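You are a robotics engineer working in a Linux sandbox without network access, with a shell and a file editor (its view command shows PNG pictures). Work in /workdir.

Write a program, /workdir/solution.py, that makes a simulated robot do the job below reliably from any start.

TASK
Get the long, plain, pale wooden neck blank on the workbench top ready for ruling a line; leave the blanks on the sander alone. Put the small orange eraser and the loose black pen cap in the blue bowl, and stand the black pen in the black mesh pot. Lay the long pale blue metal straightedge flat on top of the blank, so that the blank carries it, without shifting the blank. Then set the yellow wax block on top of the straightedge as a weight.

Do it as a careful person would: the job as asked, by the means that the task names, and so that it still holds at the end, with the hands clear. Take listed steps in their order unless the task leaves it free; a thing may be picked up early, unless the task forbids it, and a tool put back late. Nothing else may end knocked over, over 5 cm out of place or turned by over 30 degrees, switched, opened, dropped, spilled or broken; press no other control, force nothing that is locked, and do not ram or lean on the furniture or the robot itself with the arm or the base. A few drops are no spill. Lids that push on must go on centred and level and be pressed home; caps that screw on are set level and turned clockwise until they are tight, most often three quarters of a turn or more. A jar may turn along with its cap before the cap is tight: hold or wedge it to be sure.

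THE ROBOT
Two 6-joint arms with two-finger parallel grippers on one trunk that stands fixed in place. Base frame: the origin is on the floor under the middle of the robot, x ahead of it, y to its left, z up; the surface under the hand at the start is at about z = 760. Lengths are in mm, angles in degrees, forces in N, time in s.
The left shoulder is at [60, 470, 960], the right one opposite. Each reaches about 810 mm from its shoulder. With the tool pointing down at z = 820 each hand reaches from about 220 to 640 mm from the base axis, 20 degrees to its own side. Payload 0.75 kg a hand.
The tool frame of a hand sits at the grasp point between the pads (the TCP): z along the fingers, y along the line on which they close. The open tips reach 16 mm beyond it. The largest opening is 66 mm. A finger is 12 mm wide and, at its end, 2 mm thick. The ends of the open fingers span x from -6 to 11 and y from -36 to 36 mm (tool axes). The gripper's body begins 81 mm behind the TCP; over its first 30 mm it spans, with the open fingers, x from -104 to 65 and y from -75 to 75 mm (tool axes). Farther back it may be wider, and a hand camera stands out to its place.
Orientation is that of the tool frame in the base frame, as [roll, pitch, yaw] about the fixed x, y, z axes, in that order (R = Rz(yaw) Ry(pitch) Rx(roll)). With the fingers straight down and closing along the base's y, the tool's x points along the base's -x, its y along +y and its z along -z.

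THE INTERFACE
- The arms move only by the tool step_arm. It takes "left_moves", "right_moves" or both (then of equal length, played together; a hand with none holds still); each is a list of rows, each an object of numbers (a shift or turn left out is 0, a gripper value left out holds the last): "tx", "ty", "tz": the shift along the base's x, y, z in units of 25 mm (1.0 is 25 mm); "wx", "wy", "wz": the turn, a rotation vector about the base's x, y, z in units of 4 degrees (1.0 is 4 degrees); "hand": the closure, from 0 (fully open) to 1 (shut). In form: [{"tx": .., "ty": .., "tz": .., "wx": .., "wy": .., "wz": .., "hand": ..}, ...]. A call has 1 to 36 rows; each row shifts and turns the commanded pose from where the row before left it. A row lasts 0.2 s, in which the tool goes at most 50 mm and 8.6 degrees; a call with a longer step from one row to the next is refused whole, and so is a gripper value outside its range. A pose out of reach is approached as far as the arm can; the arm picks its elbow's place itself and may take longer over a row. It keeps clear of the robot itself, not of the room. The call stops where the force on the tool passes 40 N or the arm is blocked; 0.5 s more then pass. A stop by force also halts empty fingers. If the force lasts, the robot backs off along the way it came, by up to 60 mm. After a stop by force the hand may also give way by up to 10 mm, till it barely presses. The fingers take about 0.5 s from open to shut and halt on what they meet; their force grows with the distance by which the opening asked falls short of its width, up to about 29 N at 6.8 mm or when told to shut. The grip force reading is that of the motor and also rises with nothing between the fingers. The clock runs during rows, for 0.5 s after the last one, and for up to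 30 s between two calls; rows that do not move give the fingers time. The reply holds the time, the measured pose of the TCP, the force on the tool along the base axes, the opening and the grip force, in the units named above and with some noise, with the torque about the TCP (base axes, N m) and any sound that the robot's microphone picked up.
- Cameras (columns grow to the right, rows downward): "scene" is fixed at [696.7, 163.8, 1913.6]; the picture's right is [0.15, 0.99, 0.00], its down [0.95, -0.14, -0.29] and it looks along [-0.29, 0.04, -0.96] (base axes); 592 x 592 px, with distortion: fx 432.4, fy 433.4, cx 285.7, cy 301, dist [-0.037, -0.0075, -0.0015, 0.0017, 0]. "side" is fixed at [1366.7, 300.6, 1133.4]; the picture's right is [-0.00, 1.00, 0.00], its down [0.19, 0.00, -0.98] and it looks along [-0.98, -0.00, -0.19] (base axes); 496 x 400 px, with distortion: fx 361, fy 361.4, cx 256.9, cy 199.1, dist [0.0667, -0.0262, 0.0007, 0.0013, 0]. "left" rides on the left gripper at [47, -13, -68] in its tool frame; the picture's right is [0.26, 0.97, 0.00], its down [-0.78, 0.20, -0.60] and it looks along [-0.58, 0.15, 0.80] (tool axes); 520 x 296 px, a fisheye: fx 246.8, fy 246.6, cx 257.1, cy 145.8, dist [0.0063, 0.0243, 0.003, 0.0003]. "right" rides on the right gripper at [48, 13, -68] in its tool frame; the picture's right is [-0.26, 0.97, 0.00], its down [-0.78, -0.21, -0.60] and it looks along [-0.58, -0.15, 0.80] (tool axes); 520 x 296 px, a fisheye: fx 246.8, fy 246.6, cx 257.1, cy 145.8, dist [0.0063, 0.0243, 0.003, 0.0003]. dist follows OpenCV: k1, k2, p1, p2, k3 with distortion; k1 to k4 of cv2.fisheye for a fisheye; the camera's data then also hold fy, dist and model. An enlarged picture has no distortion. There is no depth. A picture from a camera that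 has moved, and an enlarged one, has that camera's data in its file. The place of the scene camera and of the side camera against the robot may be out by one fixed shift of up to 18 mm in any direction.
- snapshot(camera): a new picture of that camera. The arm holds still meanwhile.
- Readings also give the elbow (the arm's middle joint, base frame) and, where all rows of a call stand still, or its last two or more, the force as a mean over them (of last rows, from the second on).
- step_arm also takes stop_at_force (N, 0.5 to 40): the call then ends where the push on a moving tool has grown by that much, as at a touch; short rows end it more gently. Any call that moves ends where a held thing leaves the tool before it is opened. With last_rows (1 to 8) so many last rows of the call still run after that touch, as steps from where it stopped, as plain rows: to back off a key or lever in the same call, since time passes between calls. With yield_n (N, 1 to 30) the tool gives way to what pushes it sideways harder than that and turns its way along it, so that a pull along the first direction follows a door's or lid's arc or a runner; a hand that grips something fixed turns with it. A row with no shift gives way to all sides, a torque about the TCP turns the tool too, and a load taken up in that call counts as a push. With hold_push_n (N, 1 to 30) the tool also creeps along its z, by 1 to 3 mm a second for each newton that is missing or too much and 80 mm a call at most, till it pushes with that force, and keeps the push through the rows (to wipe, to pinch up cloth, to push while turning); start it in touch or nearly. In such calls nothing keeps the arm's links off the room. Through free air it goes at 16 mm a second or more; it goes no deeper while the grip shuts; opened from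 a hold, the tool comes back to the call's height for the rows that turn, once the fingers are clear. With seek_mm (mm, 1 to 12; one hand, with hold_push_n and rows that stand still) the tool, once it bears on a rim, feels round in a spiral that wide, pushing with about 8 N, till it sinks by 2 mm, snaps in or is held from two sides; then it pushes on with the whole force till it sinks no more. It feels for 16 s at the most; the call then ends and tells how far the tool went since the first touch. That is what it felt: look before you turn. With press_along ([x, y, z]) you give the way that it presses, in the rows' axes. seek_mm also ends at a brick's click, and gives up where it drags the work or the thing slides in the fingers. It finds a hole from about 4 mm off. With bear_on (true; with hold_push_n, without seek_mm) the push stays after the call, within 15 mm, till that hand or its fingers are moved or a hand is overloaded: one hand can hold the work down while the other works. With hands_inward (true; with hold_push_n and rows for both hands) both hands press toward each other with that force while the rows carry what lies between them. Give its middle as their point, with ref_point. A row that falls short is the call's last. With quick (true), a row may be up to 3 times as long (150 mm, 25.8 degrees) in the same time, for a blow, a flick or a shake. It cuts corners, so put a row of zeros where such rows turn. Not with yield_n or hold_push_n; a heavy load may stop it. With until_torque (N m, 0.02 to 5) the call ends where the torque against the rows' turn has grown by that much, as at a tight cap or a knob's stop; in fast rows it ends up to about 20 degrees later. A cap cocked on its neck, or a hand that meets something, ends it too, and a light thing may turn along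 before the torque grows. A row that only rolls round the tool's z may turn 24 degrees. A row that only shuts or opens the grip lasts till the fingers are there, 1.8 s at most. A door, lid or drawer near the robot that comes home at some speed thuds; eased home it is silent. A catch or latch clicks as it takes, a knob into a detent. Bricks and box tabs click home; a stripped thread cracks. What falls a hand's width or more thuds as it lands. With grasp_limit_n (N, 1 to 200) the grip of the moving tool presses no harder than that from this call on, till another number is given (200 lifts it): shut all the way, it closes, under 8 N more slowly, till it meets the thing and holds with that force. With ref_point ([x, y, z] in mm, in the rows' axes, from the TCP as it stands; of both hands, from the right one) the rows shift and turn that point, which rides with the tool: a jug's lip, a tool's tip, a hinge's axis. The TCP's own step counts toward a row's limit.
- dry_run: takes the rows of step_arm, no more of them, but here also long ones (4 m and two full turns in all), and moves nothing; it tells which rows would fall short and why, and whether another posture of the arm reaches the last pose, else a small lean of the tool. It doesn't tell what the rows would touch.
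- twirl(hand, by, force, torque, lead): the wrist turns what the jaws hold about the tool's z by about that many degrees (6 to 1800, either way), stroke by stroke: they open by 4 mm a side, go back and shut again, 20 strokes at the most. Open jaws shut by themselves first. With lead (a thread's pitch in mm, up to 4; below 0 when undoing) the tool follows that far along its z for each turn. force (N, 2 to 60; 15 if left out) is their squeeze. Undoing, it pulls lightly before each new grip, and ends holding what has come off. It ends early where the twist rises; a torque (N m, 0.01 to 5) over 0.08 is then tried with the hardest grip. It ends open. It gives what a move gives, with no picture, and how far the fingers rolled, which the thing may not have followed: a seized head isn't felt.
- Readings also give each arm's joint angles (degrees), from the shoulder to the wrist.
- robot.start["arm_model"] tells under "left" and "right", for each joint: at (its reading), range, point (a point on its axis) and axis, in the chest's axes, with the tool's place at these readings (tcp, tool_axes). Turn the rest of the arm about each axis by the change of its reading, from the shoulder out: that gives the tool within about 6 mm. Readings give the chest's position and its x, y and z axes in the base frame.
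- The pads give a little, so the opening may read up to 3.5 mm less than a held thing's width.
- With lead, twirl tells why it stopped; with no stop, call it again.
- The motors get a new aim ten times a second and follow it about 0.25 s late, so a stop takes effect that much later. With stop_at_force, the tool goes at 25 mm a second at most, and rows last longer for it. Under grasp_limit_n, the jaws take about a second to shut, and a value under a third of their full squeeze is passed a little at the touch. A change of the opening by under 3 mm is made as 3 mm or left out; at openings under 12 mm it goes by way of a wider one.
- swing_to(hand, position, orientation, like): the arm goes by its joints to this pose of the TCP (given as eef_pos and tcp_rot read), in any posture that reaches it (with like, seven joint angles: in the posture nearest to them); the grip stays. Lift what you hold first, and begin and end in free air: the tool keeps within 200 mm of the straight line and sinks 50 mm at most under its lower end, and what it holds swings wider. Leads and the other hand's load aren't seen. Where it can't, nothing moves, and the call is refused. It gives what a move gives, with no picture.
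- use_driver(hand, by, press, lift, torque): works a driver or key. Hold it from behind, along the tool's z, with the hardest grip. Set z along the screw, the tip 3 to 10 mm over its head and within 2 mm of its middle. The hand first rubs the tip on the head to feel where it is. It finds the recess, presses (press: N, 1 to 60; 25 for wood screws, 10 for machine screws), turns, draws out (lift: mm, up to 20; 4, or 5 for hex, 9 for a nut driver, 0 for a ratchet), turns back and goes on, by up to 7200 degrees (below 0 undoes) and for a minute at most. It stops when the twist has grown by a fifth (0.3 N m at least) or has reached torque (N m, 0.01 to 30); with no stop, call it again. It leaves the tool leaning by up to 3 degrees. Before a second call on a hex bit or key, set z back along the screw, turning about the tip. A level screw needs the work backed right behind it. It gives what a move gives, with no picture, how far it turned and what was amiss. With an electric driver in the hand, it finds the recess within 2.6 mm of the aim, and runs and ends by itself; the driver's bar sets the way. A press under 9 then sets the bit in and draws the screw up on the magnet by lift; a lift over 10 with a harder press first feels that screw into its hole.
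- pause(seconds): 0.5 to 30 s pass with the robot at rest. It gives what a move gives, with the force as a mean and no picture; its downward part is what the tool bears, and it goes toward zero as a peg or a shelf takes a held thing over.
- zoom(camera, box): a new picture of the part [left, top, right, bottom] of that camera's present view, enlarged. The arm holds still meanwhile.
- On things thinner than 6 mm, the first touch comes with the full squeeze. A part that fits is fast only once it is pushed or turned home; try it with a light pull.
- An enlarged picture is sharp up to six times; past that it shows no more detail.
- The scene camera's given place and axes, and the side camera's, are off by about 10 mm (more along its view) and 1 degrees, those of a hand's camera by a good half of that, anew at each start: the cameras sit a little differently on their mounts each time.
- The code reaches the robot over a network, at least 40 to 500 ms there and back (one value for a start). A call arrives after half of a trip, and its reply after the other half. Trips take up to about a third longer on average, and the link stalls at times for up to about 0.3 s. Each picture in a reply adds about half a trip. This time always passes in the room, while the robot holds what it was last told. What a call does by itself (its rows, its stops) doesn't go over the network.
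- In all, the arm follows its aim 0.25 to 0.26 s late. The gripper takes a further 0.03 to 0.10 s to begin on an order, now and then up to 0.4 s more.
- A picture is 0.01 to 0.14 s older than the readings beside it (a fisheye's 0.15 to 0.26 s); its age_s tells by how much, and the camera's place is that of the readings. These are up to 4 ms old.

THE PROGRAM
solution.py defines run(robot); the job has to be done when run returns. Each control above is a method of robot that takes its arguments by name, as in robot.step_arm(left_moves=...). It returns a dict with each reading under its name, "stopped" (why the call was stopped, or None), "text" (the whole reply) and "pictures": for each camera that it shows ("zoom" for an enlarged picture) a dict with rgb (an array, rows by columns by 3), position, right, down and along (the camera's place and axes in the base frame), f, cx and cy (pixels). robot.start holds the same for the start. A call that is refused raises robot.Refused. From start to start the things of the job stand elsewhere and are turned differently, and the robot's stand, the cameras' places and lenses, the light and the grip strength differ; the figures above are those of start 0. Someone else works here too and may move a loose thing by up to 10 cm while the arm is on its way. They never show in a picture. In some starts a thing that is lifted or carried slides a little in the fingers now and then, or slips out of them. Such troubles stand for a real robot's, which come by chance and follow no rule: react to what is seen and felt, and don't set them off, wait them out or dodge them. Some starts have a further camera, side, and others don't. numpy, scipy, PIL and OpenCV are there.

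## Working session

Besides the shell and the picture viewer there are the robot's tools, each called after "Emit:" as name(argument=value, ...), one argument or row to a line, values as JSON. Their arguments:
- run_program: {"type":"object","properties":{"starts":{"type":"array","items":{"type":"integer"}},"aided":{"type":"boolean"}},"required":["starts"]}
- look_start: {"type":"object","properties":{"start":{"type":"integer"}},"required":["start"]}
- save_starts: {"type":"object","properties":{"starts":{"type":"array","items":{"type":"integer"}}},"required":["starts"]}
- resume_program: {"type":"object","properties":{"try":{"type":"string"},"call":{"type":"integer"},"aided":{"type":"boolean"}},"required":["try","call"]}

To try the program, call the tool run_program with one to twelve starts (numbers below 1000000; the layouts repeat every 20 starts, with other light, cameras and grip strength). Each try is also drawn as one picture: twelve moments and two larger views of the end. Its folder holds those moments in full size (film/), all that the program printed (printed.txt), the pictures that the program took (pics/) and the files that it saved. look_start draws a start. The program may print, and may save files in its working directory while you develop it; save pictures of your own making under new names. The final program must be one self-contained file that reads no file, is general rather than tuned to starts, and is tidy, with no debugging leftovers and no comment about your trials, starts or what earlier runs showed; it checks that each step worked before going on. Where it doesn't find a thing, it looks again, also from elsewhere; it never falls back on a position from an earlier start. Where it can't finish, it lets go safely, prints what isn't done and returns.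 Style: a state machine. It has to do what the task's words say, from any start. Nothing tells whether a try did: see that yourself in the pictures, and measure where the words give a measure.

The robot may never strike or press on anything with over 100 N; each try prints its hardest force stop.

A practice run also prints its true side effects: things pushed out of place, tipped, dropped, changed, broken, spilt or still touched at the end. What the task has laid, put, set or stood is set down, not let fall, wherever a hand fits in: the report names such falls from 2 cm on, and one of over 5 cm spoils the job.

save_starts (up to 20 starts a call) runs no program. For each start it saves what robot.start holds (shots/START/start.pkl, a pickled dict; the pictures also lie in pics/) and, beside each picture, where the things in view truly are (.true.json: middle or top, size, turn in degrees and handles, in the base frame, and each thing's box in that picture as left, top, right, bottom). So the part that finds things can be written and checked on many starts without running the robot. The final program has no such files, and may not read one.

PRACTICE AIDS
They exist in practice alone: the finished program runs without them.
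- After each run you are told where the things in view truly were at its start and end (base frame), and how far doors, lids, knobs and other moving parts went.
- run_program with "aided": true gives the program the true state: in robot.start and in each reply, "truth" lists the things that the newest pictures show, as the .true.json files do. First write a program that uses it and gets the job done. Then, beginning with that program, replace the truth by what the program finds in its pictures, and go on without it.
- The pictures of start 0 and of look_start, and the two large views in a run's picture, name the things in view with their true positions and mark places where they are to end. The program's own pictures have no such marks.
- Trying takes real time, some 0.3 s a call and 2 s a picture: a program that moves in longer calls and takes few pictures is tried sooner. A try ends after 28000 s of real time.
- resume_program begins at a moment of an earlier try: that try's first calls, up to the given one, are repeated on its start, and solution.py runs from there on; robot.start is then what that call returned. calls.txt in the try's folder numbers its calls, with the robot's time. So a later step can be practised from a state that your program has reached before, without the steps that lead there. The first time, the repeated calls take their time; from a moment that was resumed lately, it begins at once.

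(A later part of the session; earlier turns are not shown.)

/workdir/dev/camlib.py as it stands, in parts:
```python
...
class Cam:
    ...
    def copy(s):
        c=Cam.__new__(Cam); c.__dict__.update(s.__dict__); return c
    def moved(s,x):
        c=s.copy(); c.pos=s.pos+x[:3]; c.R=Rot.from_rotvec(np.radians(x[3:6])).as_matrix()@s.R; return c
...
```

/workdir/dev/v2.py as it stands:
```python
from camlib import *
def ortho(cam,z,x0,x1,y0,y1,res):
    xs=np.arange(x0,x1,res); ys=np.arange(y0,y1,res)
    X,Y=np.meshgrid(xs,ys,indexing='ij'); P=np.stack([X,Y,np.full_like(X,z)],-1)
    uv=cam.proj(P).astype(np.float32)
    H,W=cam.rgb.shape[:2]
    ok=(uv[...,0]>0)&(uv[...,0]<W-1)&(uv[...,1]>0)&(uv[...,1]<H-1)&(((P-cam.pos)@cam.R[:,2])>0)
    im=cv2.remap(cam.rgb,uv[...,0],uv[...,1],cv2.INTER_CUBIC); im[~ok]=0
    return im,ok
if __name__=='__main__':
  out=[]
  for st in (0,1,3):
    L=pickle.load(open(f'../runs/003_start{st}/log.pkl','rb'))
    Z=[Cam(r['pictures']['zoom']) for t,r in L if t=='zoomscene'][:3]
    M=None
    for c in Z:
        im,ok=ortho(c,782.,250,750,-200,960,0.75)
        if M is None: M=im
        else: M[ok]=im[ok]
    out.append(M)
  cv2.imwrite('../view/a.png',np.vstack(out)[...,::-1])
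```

```bash
cd /workdir; cat > dev/explore_head.py <<'EOF'
import numpy as np, pickle, time
from scipy.spatial.transform import Rotation as Rot
LOG=[]
R0=np.diag([-1.,1,-1])
def keep(tag,r):
    LOG.append((tag,r))
    if r.get('stopped'): print('##',tag,r['stopped'])
    return r
def rows(d,w=(0,0,0),step=35,turn=8,hand=None,rest=0):
    d=np.array(d,float); w=np.array(w,float)
    n=int(max(1,np.ceil(np.linalg.norm(d)/step),np.ceil(np.linalg.norm(w)/turn)))
    row=dict(tx=d[0]/25/n,ty=d[1]/25/n,tz=d[2]/25/n,wx=w[0]/4/n,wy=w[1]/4/n,wz=w[2]/4/n)
    if hand is not None: row['hand']=hand
    return [dict(row) for _ in range(n)]+[{'tx':0.0} for _ in range(rest)]
def proj(p,P):
    q=np.array([p['right'],p['down'],p['along']])@(np.array(P)-p['position']); return q[:2]/q[2]*p['f']+[p['cx'],p['cy']]
def pose(yaw,lean=0,az=0):
    ax=np.array([np.sin(np.radians(az)),-np.cos(np.radians(az)),0])
    return Rot.from_rotvec(ax*np.radians(lean)).as_matrix()@Rot.from_euler('z',yaw,degrees=True).as_matrix()@R0
def run(robot):
    s=keep('start',robot.start)
    st={'p':np.array(s['left_eef_pos']),'R':Rot.from_euler('xyz',s['left_tcp_rot'],degrees=True).as_matrix()}
    def go(p,R,hand=None,rest=3,step=35,**kw):
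        w=np.degrees(Rot.from_matrix(R@st['R'].T).as_rotvec())
        r=robot.step_arm(left_moves=rows(np.array(p)-st['p'],w,hand=hand,rest=rest,step=step),**kw)
        st['p']=np.array(p,float); st['R']=R
        r['cmd']=(st['p'],R)
        return keep('move',r)
    def zoom(cam,P,half):
        p=s['pictures'][cam]; u,v=proj(p,P); h=half*p['f']/np.linalg.norm(np.array(P)-p['position'])
        H,W=p['rgb'].shape[:2]
        u=np.clip(u,h,W-h); v=np.clip(v,h,H-h)
        return keep('zoom'+cam,robot.zoom(camera=cam,box=[int(u-h),int(v-h),int(u+h),int(v+h)]))
    try:
        body(robot,s,go,zoom)
    finally:
        pickle.dump(LOG,open('log.pkl','wb'))
EOF
cat dev/explore_head.py - > solution.py <<'EOF'
def body(robot,s,go,zoom):
    T={t['name']:t for t in s['truth']}
    bx,by=T['long neck blank']['centre'][:2]
    if s['right_eef_pos'][1]>-200: keep('right away',robot.step_arm(right_moves=rows([-160,-60,100])))
    go([200,250,1150],pose(-45)); go([100,200,1150],pose(-70))
    keep('scene',robot.snapshot(camera='scene'))
    for y in (-300,30,380): zoom('scene',[bx+90,by+y,760],260)
    go([300,300,1100],pose(0))
    for p,R in [([bx+20,by,1000],pose(0)),([bx,by+70,900],pose(-90)),([bx+30,by+100,900],pose(60)),([bx+60,by-200,920],pose(-30,25,-50))]:
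        go(p,R); keep('left',robot.snapshot(camera='left'))
    go([bx+130,by+250,860],pose(0))
    for h in (0,0.35,0.7,0):
        go([bx+130,by+250,860],pose(0),hand=h,rest=4); keep('left',robot.snapshot(camera='left'))
        keep('zoomleft',robot.zoom(camera='left',box=[140,10,380,250]))
    zoom('side',[bx+130,by+250,880],60)
EOF
```

```text
(no output)
```

Emit:
run_program(
  starts=[2,5,6,13],
  aided=true,
)

```text
start 2: the program ran to its end; ended at 36 s after 29 calls; force stops 0; side effects: none; picture: runs/004_start2/film.png
truly, at the start (base frame, mm): eraser middle [348.0, 261.0, 788.0], turned 0.0 degrees; parts bowl middle [518.0, 227.0, 785.0], turned 69.0 degrees; pen cap middle [344.0, 8.0, 787.0], turned -87.0 degrees; ballpoint pen middle [338.0, 130.0, 786.0], turned 1.0 degrees; pen pot middle [523.0, 66.0, 809.0], turned 162.0 degrees; straightedge middle [278.0, 450.0, 771.0], turned -90.0 degrees; long neck blank middle [350.0, 380.0, 771.0], turned -90.0 degrees; wax block middle [471.0, 359.0, 771.0], turned -46.0 degrees; disc table middle [582.0, -380.0, 976.0], turned to 0.0 degrees (shut 0.0, open 45.0); rough neck blank middle [441.0, -242.0, 1045.0], turned -4.0 degrees; shaped neck middle [441.0, -239.0, 1085.0], turned -4.0 degrees; sanding disc middle [590.0, -257.0, 995.0], turned to -0.0 degrees (shut 0.0, open 360.0); idler roller middle [217.0, -223.0, 995.0], slid to 0.0 (shut 0.0, open 6.0); belt tension lever middle [447.0, -163.0, 997.0], turned to 0.0 degrees (shut 0.0, open 60.0); table lock knob middle [666.0, -354.0, 905.0], turned to -0.0 degrees (shut 0.0, open 90.0); sander switch middle [300.0, -241.0, 796.0], turned to -0.0 degrees (shut 0.0, open 50.0)
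truly, at the end (base frame, mm): eraser middle [348.0, 261.0, 788.0], turned 0.0 degrees; parts bowl middle [518.0, 227.0, 785.0], turned 69.0 degrees; pen cap middle [344.0, 8.0, 787.0], turned -87.0 degrees; ballpoint pen middle [338.0, 130.0, 786.0], turned 1.0 degrees; pen pot middle [523.0, 66.0, 809.0], turned 162.0 degrees; straightedge middle [278.0, 450.0, 771.0], turned -90.0 degrees; long neck blank middle [350.0, 380.0, 771.0], turned -90.0 degrees; wax block middle [471.0, 359.0, 771.0], turned -46.0 degrees; disc table middle [582.0, -380.0, 976.0], turned to 0.0 degrees (shut 0.0, open 45.0); rough neck blank middle [441.0, -242.0, 1045.0], turned -4.0 degrees; shaped neck middle [441.0, -239.0, 1085.0], turned -4.0 degrees; maple offcut middle [726.0, 572.0, 769.0], turned -111.0 degrees; sanding disc middle [590.0, -257.0, 995.0], turned to -0.0 degrees (shut 0.0, open 360.0); idler roller middle [217.0, -223.0, 995.0], slid to 0.0 (shut 0.0, open 6.0); belt tension lever middle [447.0, -163.0, 997.0], turned to 0.0 degrees (shut 0.0, open 60.0); table lock knob middle [666.0, -354.0, 905.0], turned to -0.0 degrees (shut 0.0, open 90.0)
truly, parts that move: disc table turns from 0 (shut) to 45 (open) degrees: 0 at the start, 0 to 0 on the way, 0 at the end; sanding disc turns from 0 (shut) to 360 (open) degrees: -0 at the start, -0 to -0 on the way, -0 at the end; idler roller slides from 0 (shut) to 6 (open) mm: 0 at the start, 0 to 0 on the way, 0 at the end; belt tension lever turns from 0 (shut) to 60 (open) degrees: 0 at the start, 0 to 0 on the way, 0 at the end; table lock knob turns from 0 (shut) to 90 (open) degrees: -0 at the start, -0 to -0 on the way, -0 at the end; sander switch turns from 0 (shut) to 50 (open) degrees: -0 at the start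, -0 to -0 on the way, -0 at the end

start 5: the program ran to its end; ended at 41 s after 30 calls; force stops 0; side effects: none; picture: runs/004_start5/film.png
truly, at the start (base frame, mm): eraser middle [398.0, 211.0, 788.0], turned 0.0 degrees; parts bowl middle [582.0, 160.0, 785.0], turned -143.0 degrees; pen cap middle [394.0, -42.0, 787.0], turned -87.0 degrees; ballpoint pen middle [388.0, 80.0, 786.0], turned 1.0 degrees; pen pot middle [535.0, -26.0, 809.0], turned -127.0 degrees; straightedge middle [328.0, 400.0, 771.0], turned -90.0 degrees; long neck blank middle [400.0, 330.0, 771.0], turned -90.0 degrees; wax block middle [552.0, 311.0, 771.0], turned -124.0 degrees; idler roller middle [266.0, -273.0, 995.0], slid to 0.0 (shut 0.0, open 6.0); belt tension lever middle [497.0, -213.0, 997.0], turned to 0.0 degrees (shut 0.0, open 60.0); sander cord middle [333.0, -149.0, 754.0]; shaped neck middle [491.0, -289.0, 1085.0], turned -4.0 degrees; motor pulley middle [496.0, -209.0, 853.0], turned to -0.0 degrees (shut 0.0, open 360.0); rough neck blank middle [491.0, -292.0, 1045.0], turned -4.0 degrees; sander plug middle [300.0, -130.0, 685.0], turned -90.0 degrees; sander switch middle [350.0, -291.0, 796.0], turned to -0.0 degrees (shut 0.0, open 50.0)
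truly, at the end (base frame, mm): eraser middle [398.0, 211.0, 788.0], turned 0.0 degrees; parts bowl middle [582.0, 160.0, 785.0], turned -143.0 degrees; pen cap middle [394.0, -42.0, 787.0], turned -87.0 degrees; ballpoint pen middle [388.0, 80.0, 786.0], turned 1.0 degrees; pen pot middle [535.0, -26.0, 809.0], turned -127.0 degrees; straightedge middle [328.0, 400.0, 771.0], turned -90.0 degrees; long neck blank middle [400.0, 330.0, 771.0], turned -90.0 degrees; wax block middle [552.0, 311.0, 771.0], turned -124.0 degrees; maple offcut middle [776.0, 522.0, 769.0], turned -111.0 degrees; idler roller middle [266.0, -273.0, 995.0], slid to 0.0 (shut 0.0, open 6.0); bar clamp pad middle [844.0, 468.0, 773.0], slid to 0.0 (shut -20.0, open 19.0); bar clamp jaw middle [882.0, 428.0, 771.0], slid to 0.0 (shut -29.0, open 133.0); bar clamp screw middle [841.0, 347.0, 774.0], turned to 0.0 degrees (shut -1800.0, open 1710.0); bar clamp middle [878.0, 394.0, 771.0], turned 178.0 degrees; shaped neck middle [491.0, -289.0, 1085.0], turned -4.0 degrees; prop block middle [729.0, 218.0, 782.0], turned -51.0 degrees
truly, parts that move: idler roller slides from 0 (shut) to 6 (open) mm: 0 at the start, 0 to 0 on the way, 0 at the end; belt tension lever turns from 0 (shut) to 60 (open) degrees: 0 at the start, 0 to 0 on the way, 0 at the end; motor pulley turns from 0 (shut) to 360 (open) degrees: -0 at the start, -0 to -0 on the way, -0 at the end; sander switch turns from 0 (shut) to 50 (open) degrees: -0 at the start, -0 to -0 on the way, -0 at the end; bar clamp pad slides from -20 (shut) to 19 (open) mm: 0 at the start, 0 to 0 on the way, 0 at the end; bar clamp screw turns from -1800 (shut) to 1710 (open) degrees: 0 at the start, 0 to 0 on the way, 0 at the end; bar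 clamp jaw slides from -29 (shut) to 133 (open) mm: 0 at the start, 0 to 0 on the way, 0 at the end

start 6: the program ran to its end; ended at 39 s after 29 calls; force stops 0; side effects: none; picture: runs/004_start6/film.png
truly, at the start (base frame, mm): eraser middle [398.0, 211.0, 788.0], turned 0.0 degrees; parts bowl middle [527.0, 193.0, 785.0], turned 67.0 degrees; pen cap middle [394.0, -42.0, 787.0], turned -87.0 degrees; ballpoint pen middle [388.0, 80.0, 786.0], turned 1.0 degrees; pen pot middle [558.0, -44.0, 809.0], turned 175.0 degrees; straightedge middle [328.0, 400.0, 771.0], turned -90.0 degrees; long neck blank middle [400.0, 330.0, 771.0], turned -90.0 degrees; wax block middle [538.0, 374.0, 771.0], turned -118.0 degrees; tracking knob middle [281.0, -357.0, 995.0], turned to -0.0 degrees (shut -270.0, open 270.0); shaped neck middle [491.0, -289.0, 1085.0], turned -4.0 degrees; rough neck blank middle [491.0, -292.0, 1045.0], turned -4.0 degrees; idler roller middle [267.0, -273.0, 995.0], slid to 0.0 (shut 0.0, open 6.0); disc table middle [632.0, -430.0, 976.0], turned to 0.0 degrees (shut 0.0, open 45.0); belt tension lever middle [497.0, -213.0, 997.0], turned to 0.0 degrees (shut 0.0, open 60.0); sanding disc middle [640.0, -307.0, 995.0], turned to -0.0 degrees (shut 0.0, open 360.0); sander switch middle [350.0, -291.0, 796.0], turned to -0.0 degrees (shut 0.0, open 50.0)
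truly, at the end (base frame, mm): eraser middle [398.0, 211.0, 788.0], turned 0.0 degrees; parts bowl middle [527.0, 193.0, 785.0], turned 67.0 degrees; pen cap middle [394.0, -42.0, 787.0], turned -87.0 degrees; ballpoint pen middle [388.0, 80.0, 786.0], turned 1.0 degrees; pen pot middle [558.0, -44.0, 809.0], turned 175.0 degrees; straightedge middle [328.0, 400.0, 771.0], turned -90.0 degrees; long neck blank middle [400.0, 330.0, 771.0], turned -90.0 degrees; wax block middle [538.0, 374.0, 771.0], turned -118.0 degrees; tracking knob middle [281.0, -357.0, 995.0], turned to -0.0 degrees (shut -270.0, open 270.0); shaped neck middle [491.0, -289.0, 1085.0], turned -4.0 degrees; rough neck blank middle [491.0, -292.0, 1045.0], turned -4.0 degrees; idler roller middle [267.0, -273.0, 995.0], slid to 0.0 (shut 0.0, open 6.0); disc table middle [632.0, -430.0, 976.0], turned to 0.0 degrees (shut 0.0, open 45.0); maple offcut middle [776.0, 522.0, 769.0], turned -111.0 degrees; belt tension lever middle [497.0, -213.0, 997.0], turned to 0.0 degrees (shut 0.0, open 60.0); sanding disc middle [640.0, -307.0, 995.0], turned to -0.0 degrees (shut 0.0, open 360.0)
truly, parts that move: tracking knob turns from -270 (shut) to 270 (open) degrees: -0 at the start, -0 to -0 on the way, -0 at the end; idler roller slides from 0 (shut) to 6 (open) mm: 0 at the start, 0 to 0 on the way, 0 at the end; disc table turns from 0 (shut) to 45 (open) degrees: 0 at the start, 0 to 0 on the way, 0 at the end; belt tension lever turns from 0 (shut) to 60 (open) degrees: 0 at the start, 0 to 0 on the way, 0 at the end; sanding disc turns from 0 (shut) to 360 (open) degrees: -0 at the start, -0 to -0 on the way, -0 at the end; sander switch turns from 0 (shut) to 50 (open) degrees: -0 at the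 start, -0 to -0 on the way, -0 at the end

start 13: the program ran to its end; ended at 34 s after 29 calls; force stops 0; side effects: none; picture: runs/004_start13/film.png
truly, at the start (base frame, mm): eraser middle [398.0, 211.0, 788.0], turned 0.0 degrees; parts bowl middle [535.0, 170.0, 785.0], turned -51.0 degrees; pen cap middle [394.0, -42.0, 787.0], turned -87.0 degrees; ballpoint pen middle [388.0, 80.0, 786.0], turned 1.0 degrees; pen pot middle [518.0, -15.0, 809.0], turned -54.0 degrees; straightedge middle [328.0, 400.0, 771.0], turned -90.0 degrees; long neck blank middle [400.0, 330.0, 771.0], turned -90.0 degrees; wax block middle [532.0, 434.0, 771.0], turned 12.0 degrees; tracking knob middle [281.0, -357.0, 995.0], turned to -0.0 degrees (shut -270.0, open 270.0); shaped neck middle [491.0, -289.0, 1085.0], turned -4.0 degrees; rough neck blank middle [491.0, -292.0, 1045.0], turned -4.0 degrees; idler roller middle [267.0, -273.0, 995.0], slid to 0.0 (shut 0.0, open 6.0); disc table middle [632.0, -430.0, 976.0], turned to 0.0 degrees (shut 0.0, open 45.0); belt tension lever middle [497.0, -213.0, 997.0], turned to 0.0 degrees (shut 0.0, open 60.0); sanding disc middle [640.0, -307.0, 995.0], turned to -0.0 degrees (shut 0.0, open 360.0); sander switch middle [350.0, -291.0, 796.0], turned to -0.0 degrees (shut 0.0, open 50.0)
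truly, at the end (base frame, mm): eraser middle [398.0, 211.0, 788.0], turned 0.0 degrees; parts bowl middle [535.0, 170.0, 785.0], turned -51.0 degrees; pen cap middle [394.0, -42.0, 787.0], turned -87.0 degrees; ballpoint pen middle [388.0, 80.0, 786.0], turned 1.0 degrees; pen pot middle [518.0, -15.0, 809.0], turned -54.0 degrees; straightedge middle [328.0, 400.0, 771.0], turned -90.0 degrees; long neck blank middle [400.0, 330.0, 771.0], turned -90.0 degrees; wax block middle [532.0, 434.0, 771.0], turned 12.0 degrees; tracking knob middle [281.0, -357.0, 995.0], turned to -0.0 degrees (shut -270.0, open 270.0); shaped neck middle [491.0, -289.0, 1085.0], turned -4.0 degrees; rough neck blank middle [491.0, -292.0, 1045.0], turned -4.0 degrees; idler roller middle [267.0, -273.0, 995.0], slid to 0.0 (shut 0.0, open 6.0); disc table middle [632.0, -430.0, 976.0], turned to 0.0 degrees (shut 0.0, open 45.0); maple offcut middle [776.0, 522.0, 769.0], turned -111.0 degrees; belt tension lever middle [497.0, -213.0, 997.0], turned to 0.0 degrees (shut 0.0, open 60.0); sanding disc middle [640.0, -307.0, 995.0], turned to -0.0 degrees (shut 0.0, open 360.0)
truly, parts that move: tracking knob turns from -270 (shut) to 270 (open) degrees: -0 at the start, -0 to -0 on the way, -0 at the end; idler roller slides from 0 (shut) to 6 (open) mm: 0 at the start, 0 to 0 on the way, 0 at the end; disc table turns from 0 (shut) to 45 (open) degrees: 0 at the start, 0 to 0 on the way, 0 at the end; belt tension lever turns from 0 (shut) to 60 (open) degrees: 0 at the start, 0 to 0 on the way, 0 at the end; sanding disc turns from 0 (shut) to 360 (open) degrees: -0 at the start, -0 to -0 on the way, -0 at the end; sander switch turns from 0 (shut) to 50 (open) degrees: -0 at the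 start, -0 to -0 on the way, -0 at the end
```

```bash
cd /workdir/dev; cat > v1.py <<'EOF'
from camlib import *
ims=[]
for st in (2,6):
    L=pickle.load(open(f'../runs/004_start{st}/log.pkl','rb'))
    row=[]
    Z=[r['pictures']['zoom'] for t,r in L if t in('zoomleft','zoomside')]
    for p in (Z[0],Z[2],Z[4]):
        im=(255*(p['rgb']/255.)**0.6).astype(np.uint8); row.append(cv2.resize(im[...,::-1],(520,520)))
    ims.append(np.hstack(row))
cv2.imwrite('../view/a.png',np.vstack(ims))
EOF
python3 v1.py; (python3 gt.py 004_start2 004_start5 > o1.txt 2>&1 &  python3 gt.py 004_start6 004_start13 > o3.txt 2>&1; wait); cat o1.txt o3.txt | awk '/scene/{print;n=0;next}{n++; if(n<=5)print}'
```

```text
004_start2 scene [  4.19   0.77 -24.42   0.43  -0.19   0.4 ] 0.11857684008210698
[ 367.  379. 1005.] [-180.    1. -180.] [-5.25  3.23 10.41 -5.8   1.63  3.05] 409 409
[348. 449. 904.] [-180.    1.   90.] [-2.65  6.27  1.88 -5.83  0.84  5.  ] 265 265
[375. 478. 900.] [ 180.    0. -120.] [ 0.06 -0.14 11.42 -5.02  0.19  5.05] 353 353
[406. 184. 918.] [-171.   23.  152.] [-1.54  9.34  7.23 -4.32  2.99  4.73] 172 174
[476. 626. 859.] [-179.   -0.  180.] [-5.41  5.2   5.66 -5.55 -1.85  4.73] 380 388
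004_start5 scene [ -1.32  11.31 -10.84   0.35  -0.02   0.11] 0.13975107090180927
[ 414.  330. 1000.] [ 180.   -0. -180.] [ 6.96  3.15 -0.96 -1.76  2.93  2.  ] 395 399
[398. 399. 904.] [-179.    1.   90.] [ 2.06 -2.69 -4.29 -2.21  2.81  2.78] 269 270
[425. 431. 901.] [ 180.    1. -120.] [ 6.06  4.55 -1.51 -2.03  2.62  2.85] 261 269
[456. 135. 918.] [-171.   23.  152.] [ 8.92  1.41 -1.19 -0.99  3.38  2.32] 156 164
[525. 577. 859.] [-180.    0. -180.] [ 7.73 -0.47 -2.08 -3.1   1.72  2.65] 283 313
004_start6 scene [4.36 6.19 2.7  0.34 0.06 0.22] 0.14108905182310955
[ 415.  331. 1000.] [ 180.   -0. -180.] [11.55  5.   -2.86  0.58  1.57 -2.21] 406 407
[399. 400. 903.] [-180.    1.   90.] [ 5.25 -7.92 -2.95  0.81  2.03 -2.43] 174 175
[426. 429. 901.] [ 179.    0. -120.] [ 4.39 10.06 -3.73  0.32  1.44 -2.34] 281 284
[456. 134. 917.] [-171.   23.  152.] [12.11 -0.88 -1.34  1.46  0.74 -2.52] 209 211
[525. 578. 859.] [-180.   -0. -180.] [11.32  2.14 -2.78 -0.33  1.92 -2.33] 294 301
004_start13 scene [-1.42  7.27 -8.66  0.26 -0.3  -1.13] 0.10499956169411462
[413. 331. 996.] [ 180.   -0. -180.] [-9.2   3.55 10.45 -1.93  1.66 -2.34] 433 433
[398. 400. 903.] [-179.    1.   90.] [ 2.46 12.91  6.58 -1.94  1.35 -1.65] 244 244
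[426. 430. 899.] [ 180.    0. -120.] [-4.37 -7.88 11.09 -2.23  1.11 -1.61] 330 330
[458. 135. 917.] [-171.   23.  152.] [-6.89 12.57  2.75 -0.1   0.8  -1.65] 216 220
[526. 579. 858.] [-179.   -0.  180.] [-9.79  2.38  8.72 -2.87  0.26 -1.83] 329 348
```

View /workdir/view/a.png

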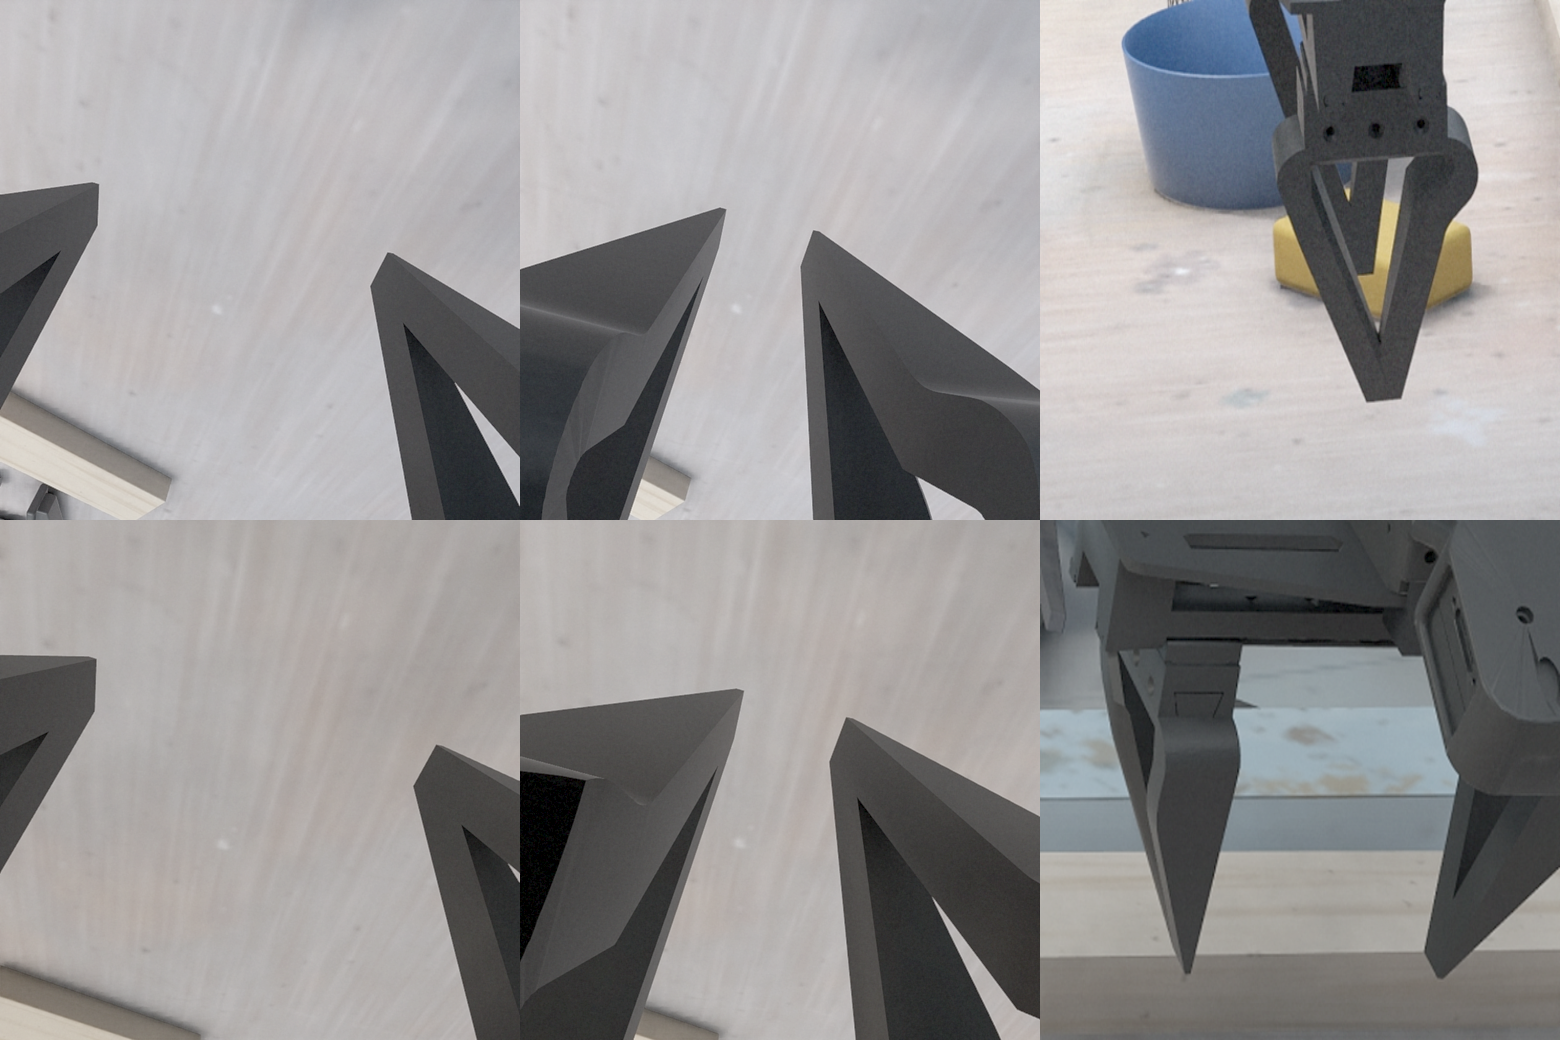

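Emit:
save_starts(
  starts=[100,101,102,103,104,105,106,107,108,109,110,111,112,113,114,115,116,117,118,119],
)

```text
shots/100: start.pkl, pics/000_scene.true.json, pics/000_right.true.json, pics/000_left.true.json, pics/000_side.true.json
shots/101: start.pkl, pics/000_scene.true.json, pics/000_right.true.json, pics/000_left.true.json, pics/000_side.true.json
shots/102: start.pkl, pics/000_scene.true.json, pics/000_right.true.json, pics/000_left.true.json, pics/000_side.true.json
shots/103: start.pkl, pics/000_scene.true.json, pics/000_right.true.json, pics/000_left.true.json, pics/000_side.true.json
shots/104: start.pkl, pics/000_scene.true.json, pics/000_right.true.json, pics/000_left.true.json, pics/000_side.true.json
shots/105: start.pkl, pics/000_scene.true.json, pics/000_right.true.json, pics/000_left.true.json, pics/000_side.true.json
shots/106: start.pkl, pics/000_scene.true.json, pics/000_right.true.json, pics/000_left.true.json, pics/000_side.true.json
shots/107: start.pkl, pics/000_scene.true.json, pics/000_right.true.json, pics/000_left.true.json, pics/000_side.true.json
shots/108: start.pkl, pics/000_scene.true.json, pics/000_right.true.json, pics/000_left.true.json, pics/000_side.true.json
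shots/109: start.pkl, pics/000_scene.true.json, pics/000_right.true.json, pics/000_left.true.json, pics/000_side.true.json
shots/110: start.pkl, pics/000_scene.true.json, pics/000_right.true.json, pics/000_left.true.json, pics/000_side.true.json
shots/111: start.pkl, pics/000_scene.true.json, pics/000_right.true.json, pics/000_left.true.json, pics/000_side.true.json
shots/112: start.pkl, pics/000_scene.true.json, pics/000_right.true.json, pics/000_left.true.json, pics/000_side.true.json
shots/113: start.pkl, pics/000_scene.true.json, pics/000_right.true.json, pics/000_left.true.json, pics/000_side.true.json
shots/114: start.pkl, pics/000_scene.true.json, pics/000_right.true.json, pics/000_left.true.json, pics/000_side.true.json
shots/115: start.pkl, pics/000_scene.true.json, pics/000_right.true.json, pics/000_left.true.json, pics/000_side.true.json
shots/116: start.pkl, pics/000_scene.true.json, pics/000_right.true.json, pics/000_left.true.json, pics/000_side.true.json
shots/117: start.pkl, pics/000_scene.true.json, pics/000_right.true.json, pics/000_left.true.json, pics/000_side.true.json
shots/118: start.pkl, pics/000_scene.true.json, pics/000_right.true.json, pics/000_left.true.json, pics/000_side.true.json
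shots/119: start.pkl, pics/000_scene.true.json, pics/000_right.true.json, pics/000_left.true.json, pics/000_side.true.json
```

Emit:
save_starts(
  starts=[120,121,122,123,124,125,126,127,128,129,130,131,132,133,134,135,136,137,138,139],
)

```text
shots/120: start.pkl, pics/000_scene.true.json, pics/000_right.true.json, pics/000_left.true.json, pics/000_side.true.json
shots/121: start.pkl, pics/000_scene.true.json, pics/000_right.true.json, pics/000_left.true.json, pics/000_side.true.json
shots/122: start.pkl, pics/000_scene.true.json, pics/000_right.true.json, pics/000_left.true.json, pics/000_side.true.json
shots/123: start.pkl, pics/000_scene.true.json, pics/000_right.true.json, pics/000_left.true.json, pics/000_side.true.json
shots/124: start.pkl, pics/000_scene.true.json, pics/000_right.true.json, pics/000_left.true.json, pics/000_side.true.json
shots/125: start.pkl, pics/000_scene.true.json, pics/000_right.true.json, pics/000_left.true.json, pics/000_side.true.json
shots/126: start.pkl, pics/000_scene.true.json, pics/000_right.true.json, pics/000_left.true.json, pics/000_side.true.json
shots/127: start.pkl, pics/000_scene.true.json, pics/000_right.true.json, pics/000_left.true.json, pics/000_side.true.json
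shots/128: start.pkl, pics/000_scene.true.json, pics/000_right.true.json, pics/000_left.true.json, pics/000_side.true.json
shots/129: start.pkl, pics/000_scene.true.json, pics/000_right.true.json, pics/000_left.true.json, pics/000_side.true.json
shots/130: start.pkl, pics/000_scene.true.json, pics/000_right.true.json, pics/000_left.true.json, pics/000_side.true.json
shots/131: start.pkl, pics/000_scene.true.json, pics/000_right.true.json, pics/000_left.true.json, pics/000_side.true.json
shots/132: start.pkl, pics/000_scene.true.json, pics/000_right.true.json, pics/000_left.true.json, pics/000_side.true.json
shots/133: start.pkl, pics/000_scene.true.json, pics/000_right.true.json, pics/000_left.true.json, pics/000_side.true.json
shots/134: start.pkl, pics/000_scene.true.json, pics/000_right.true.json, pics/000_left.true.json, pics/000_side.true.json
shots/135: start.pkl, pics/000_scene.true.json, pics/000_right.true.json, pics/000_left.true.json, pics/000_side.true.json
shots/136: start.pkl, pics/000_scene.true.json, pics/000_right.true.json, pics/000_left.true.json, pics/000_side.true.json
shots/137: start.pkl, pics/000_scene.true.json, pics/000_right.true.json, pics/000_left.true.json, pics/000_side.true.json
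shots/138: start.pkl, pics/000_scene.true.json, pics/000_right.true.json, pics/000_left.true.json, pics/000_side.true.json
shots/139: start.pkl, pics/000_scene.true.json, pics/000_right.true.json, pics/000_left.true.json, pics/000_side.true.json
```

```bash
cd /workdir
cd dev; python3 - <<'EOF'
from camlib import *
from v2 import ortho
ims=[]
for i in list(range(100,140)):
    s=pickle.load(open(f'../shots/{i}/start.pkl','rb')); c=Cam(s['pictures']['scene'])
    ims.append(ortho(c,782.,200,700,-250,1000,3.2)[0])
cv2.imwrite('../view/a.png',np.vstack([np.hstack(ims[k:k+4]) for k in range(0,40,4)])[...,::-1])
EOF
```

```text
(no output)
```

View /workdir/view/a.png

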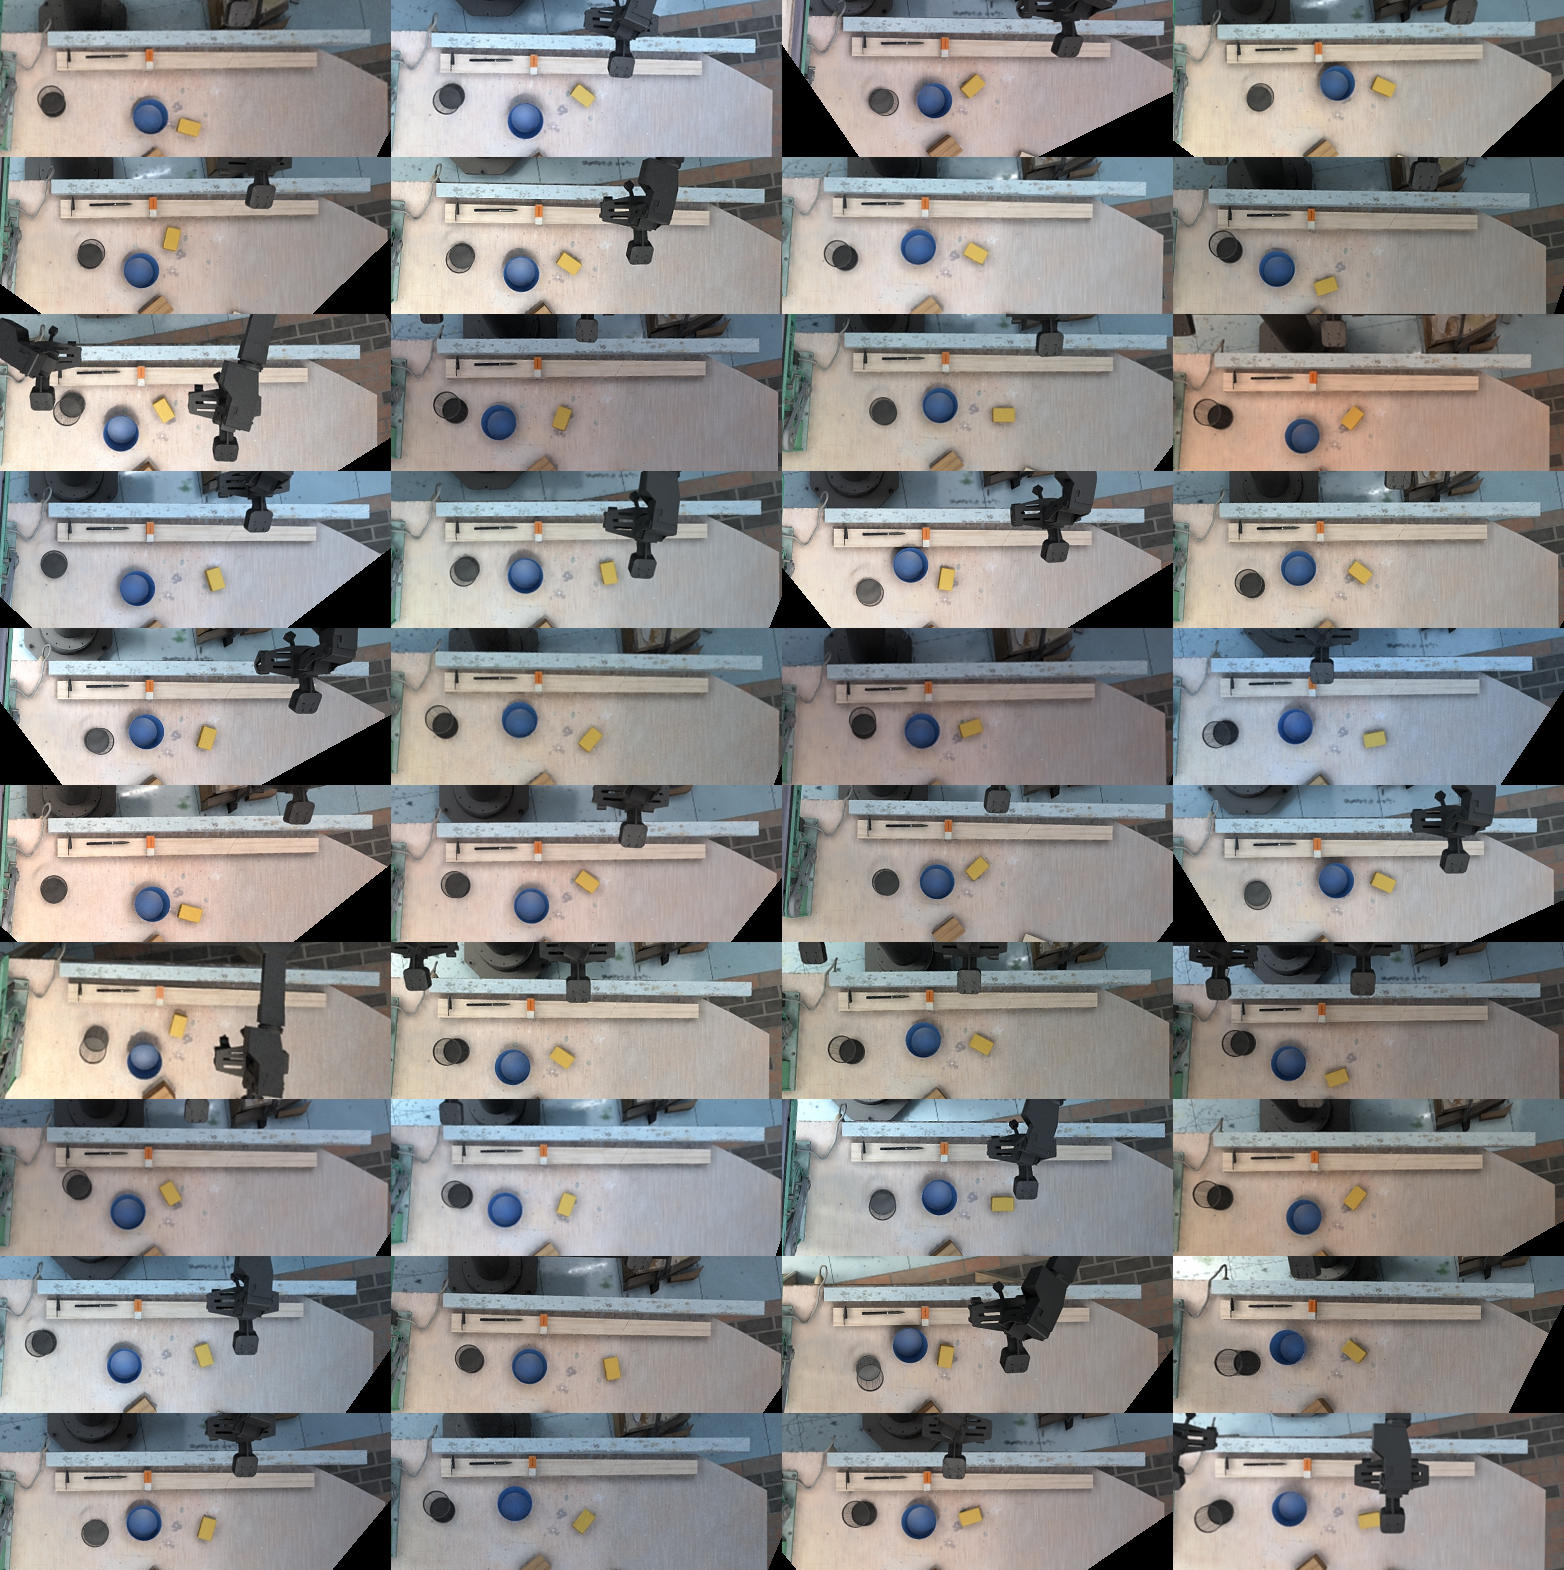

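```bash
cd /workdir/dev; python3 - <<'EOF'
from camlib import *
from v2 import ortho
ims=[]
for d in ('003_start3','003_start0'):
    G=pickle.load(open(f'gt_{d}.pkl','rb'))
    def view(k,z,cx,cy,hx,hy,res):
        v=G['views'][k]; im=ortho(v['cam'].moved(v['x']),z,cx-hx,cx+hx,cy-hy,cy+hy,res)[0].copy()
        for t in range(-200,200,10):
            i=int((t+hx)/res); j=int((t+hy)/res)
            if 0<=i<im.shape[0]: im[i,:(16 if t==0 else 7)]=(255,0,0)
            if 0<=j<im.shape[1]: im[:(16 if t==0 else 7),j]=(255,0,0)
        return im
    ims.append(np.hstack([view(15,788.,394,-42,45,30,.25),view(17,786.5,388,80,45,80,.25),view(2,794.,398,211,45,30,.25),view(13,763.,*( (501,267) if '3_start3' in d else (583,211)),67.5,67.5,.375)]))
cv2.imwrite('../view/a.png',np.vstack(ims)[...,::-1])
EOF
```

```text
(no output)
```

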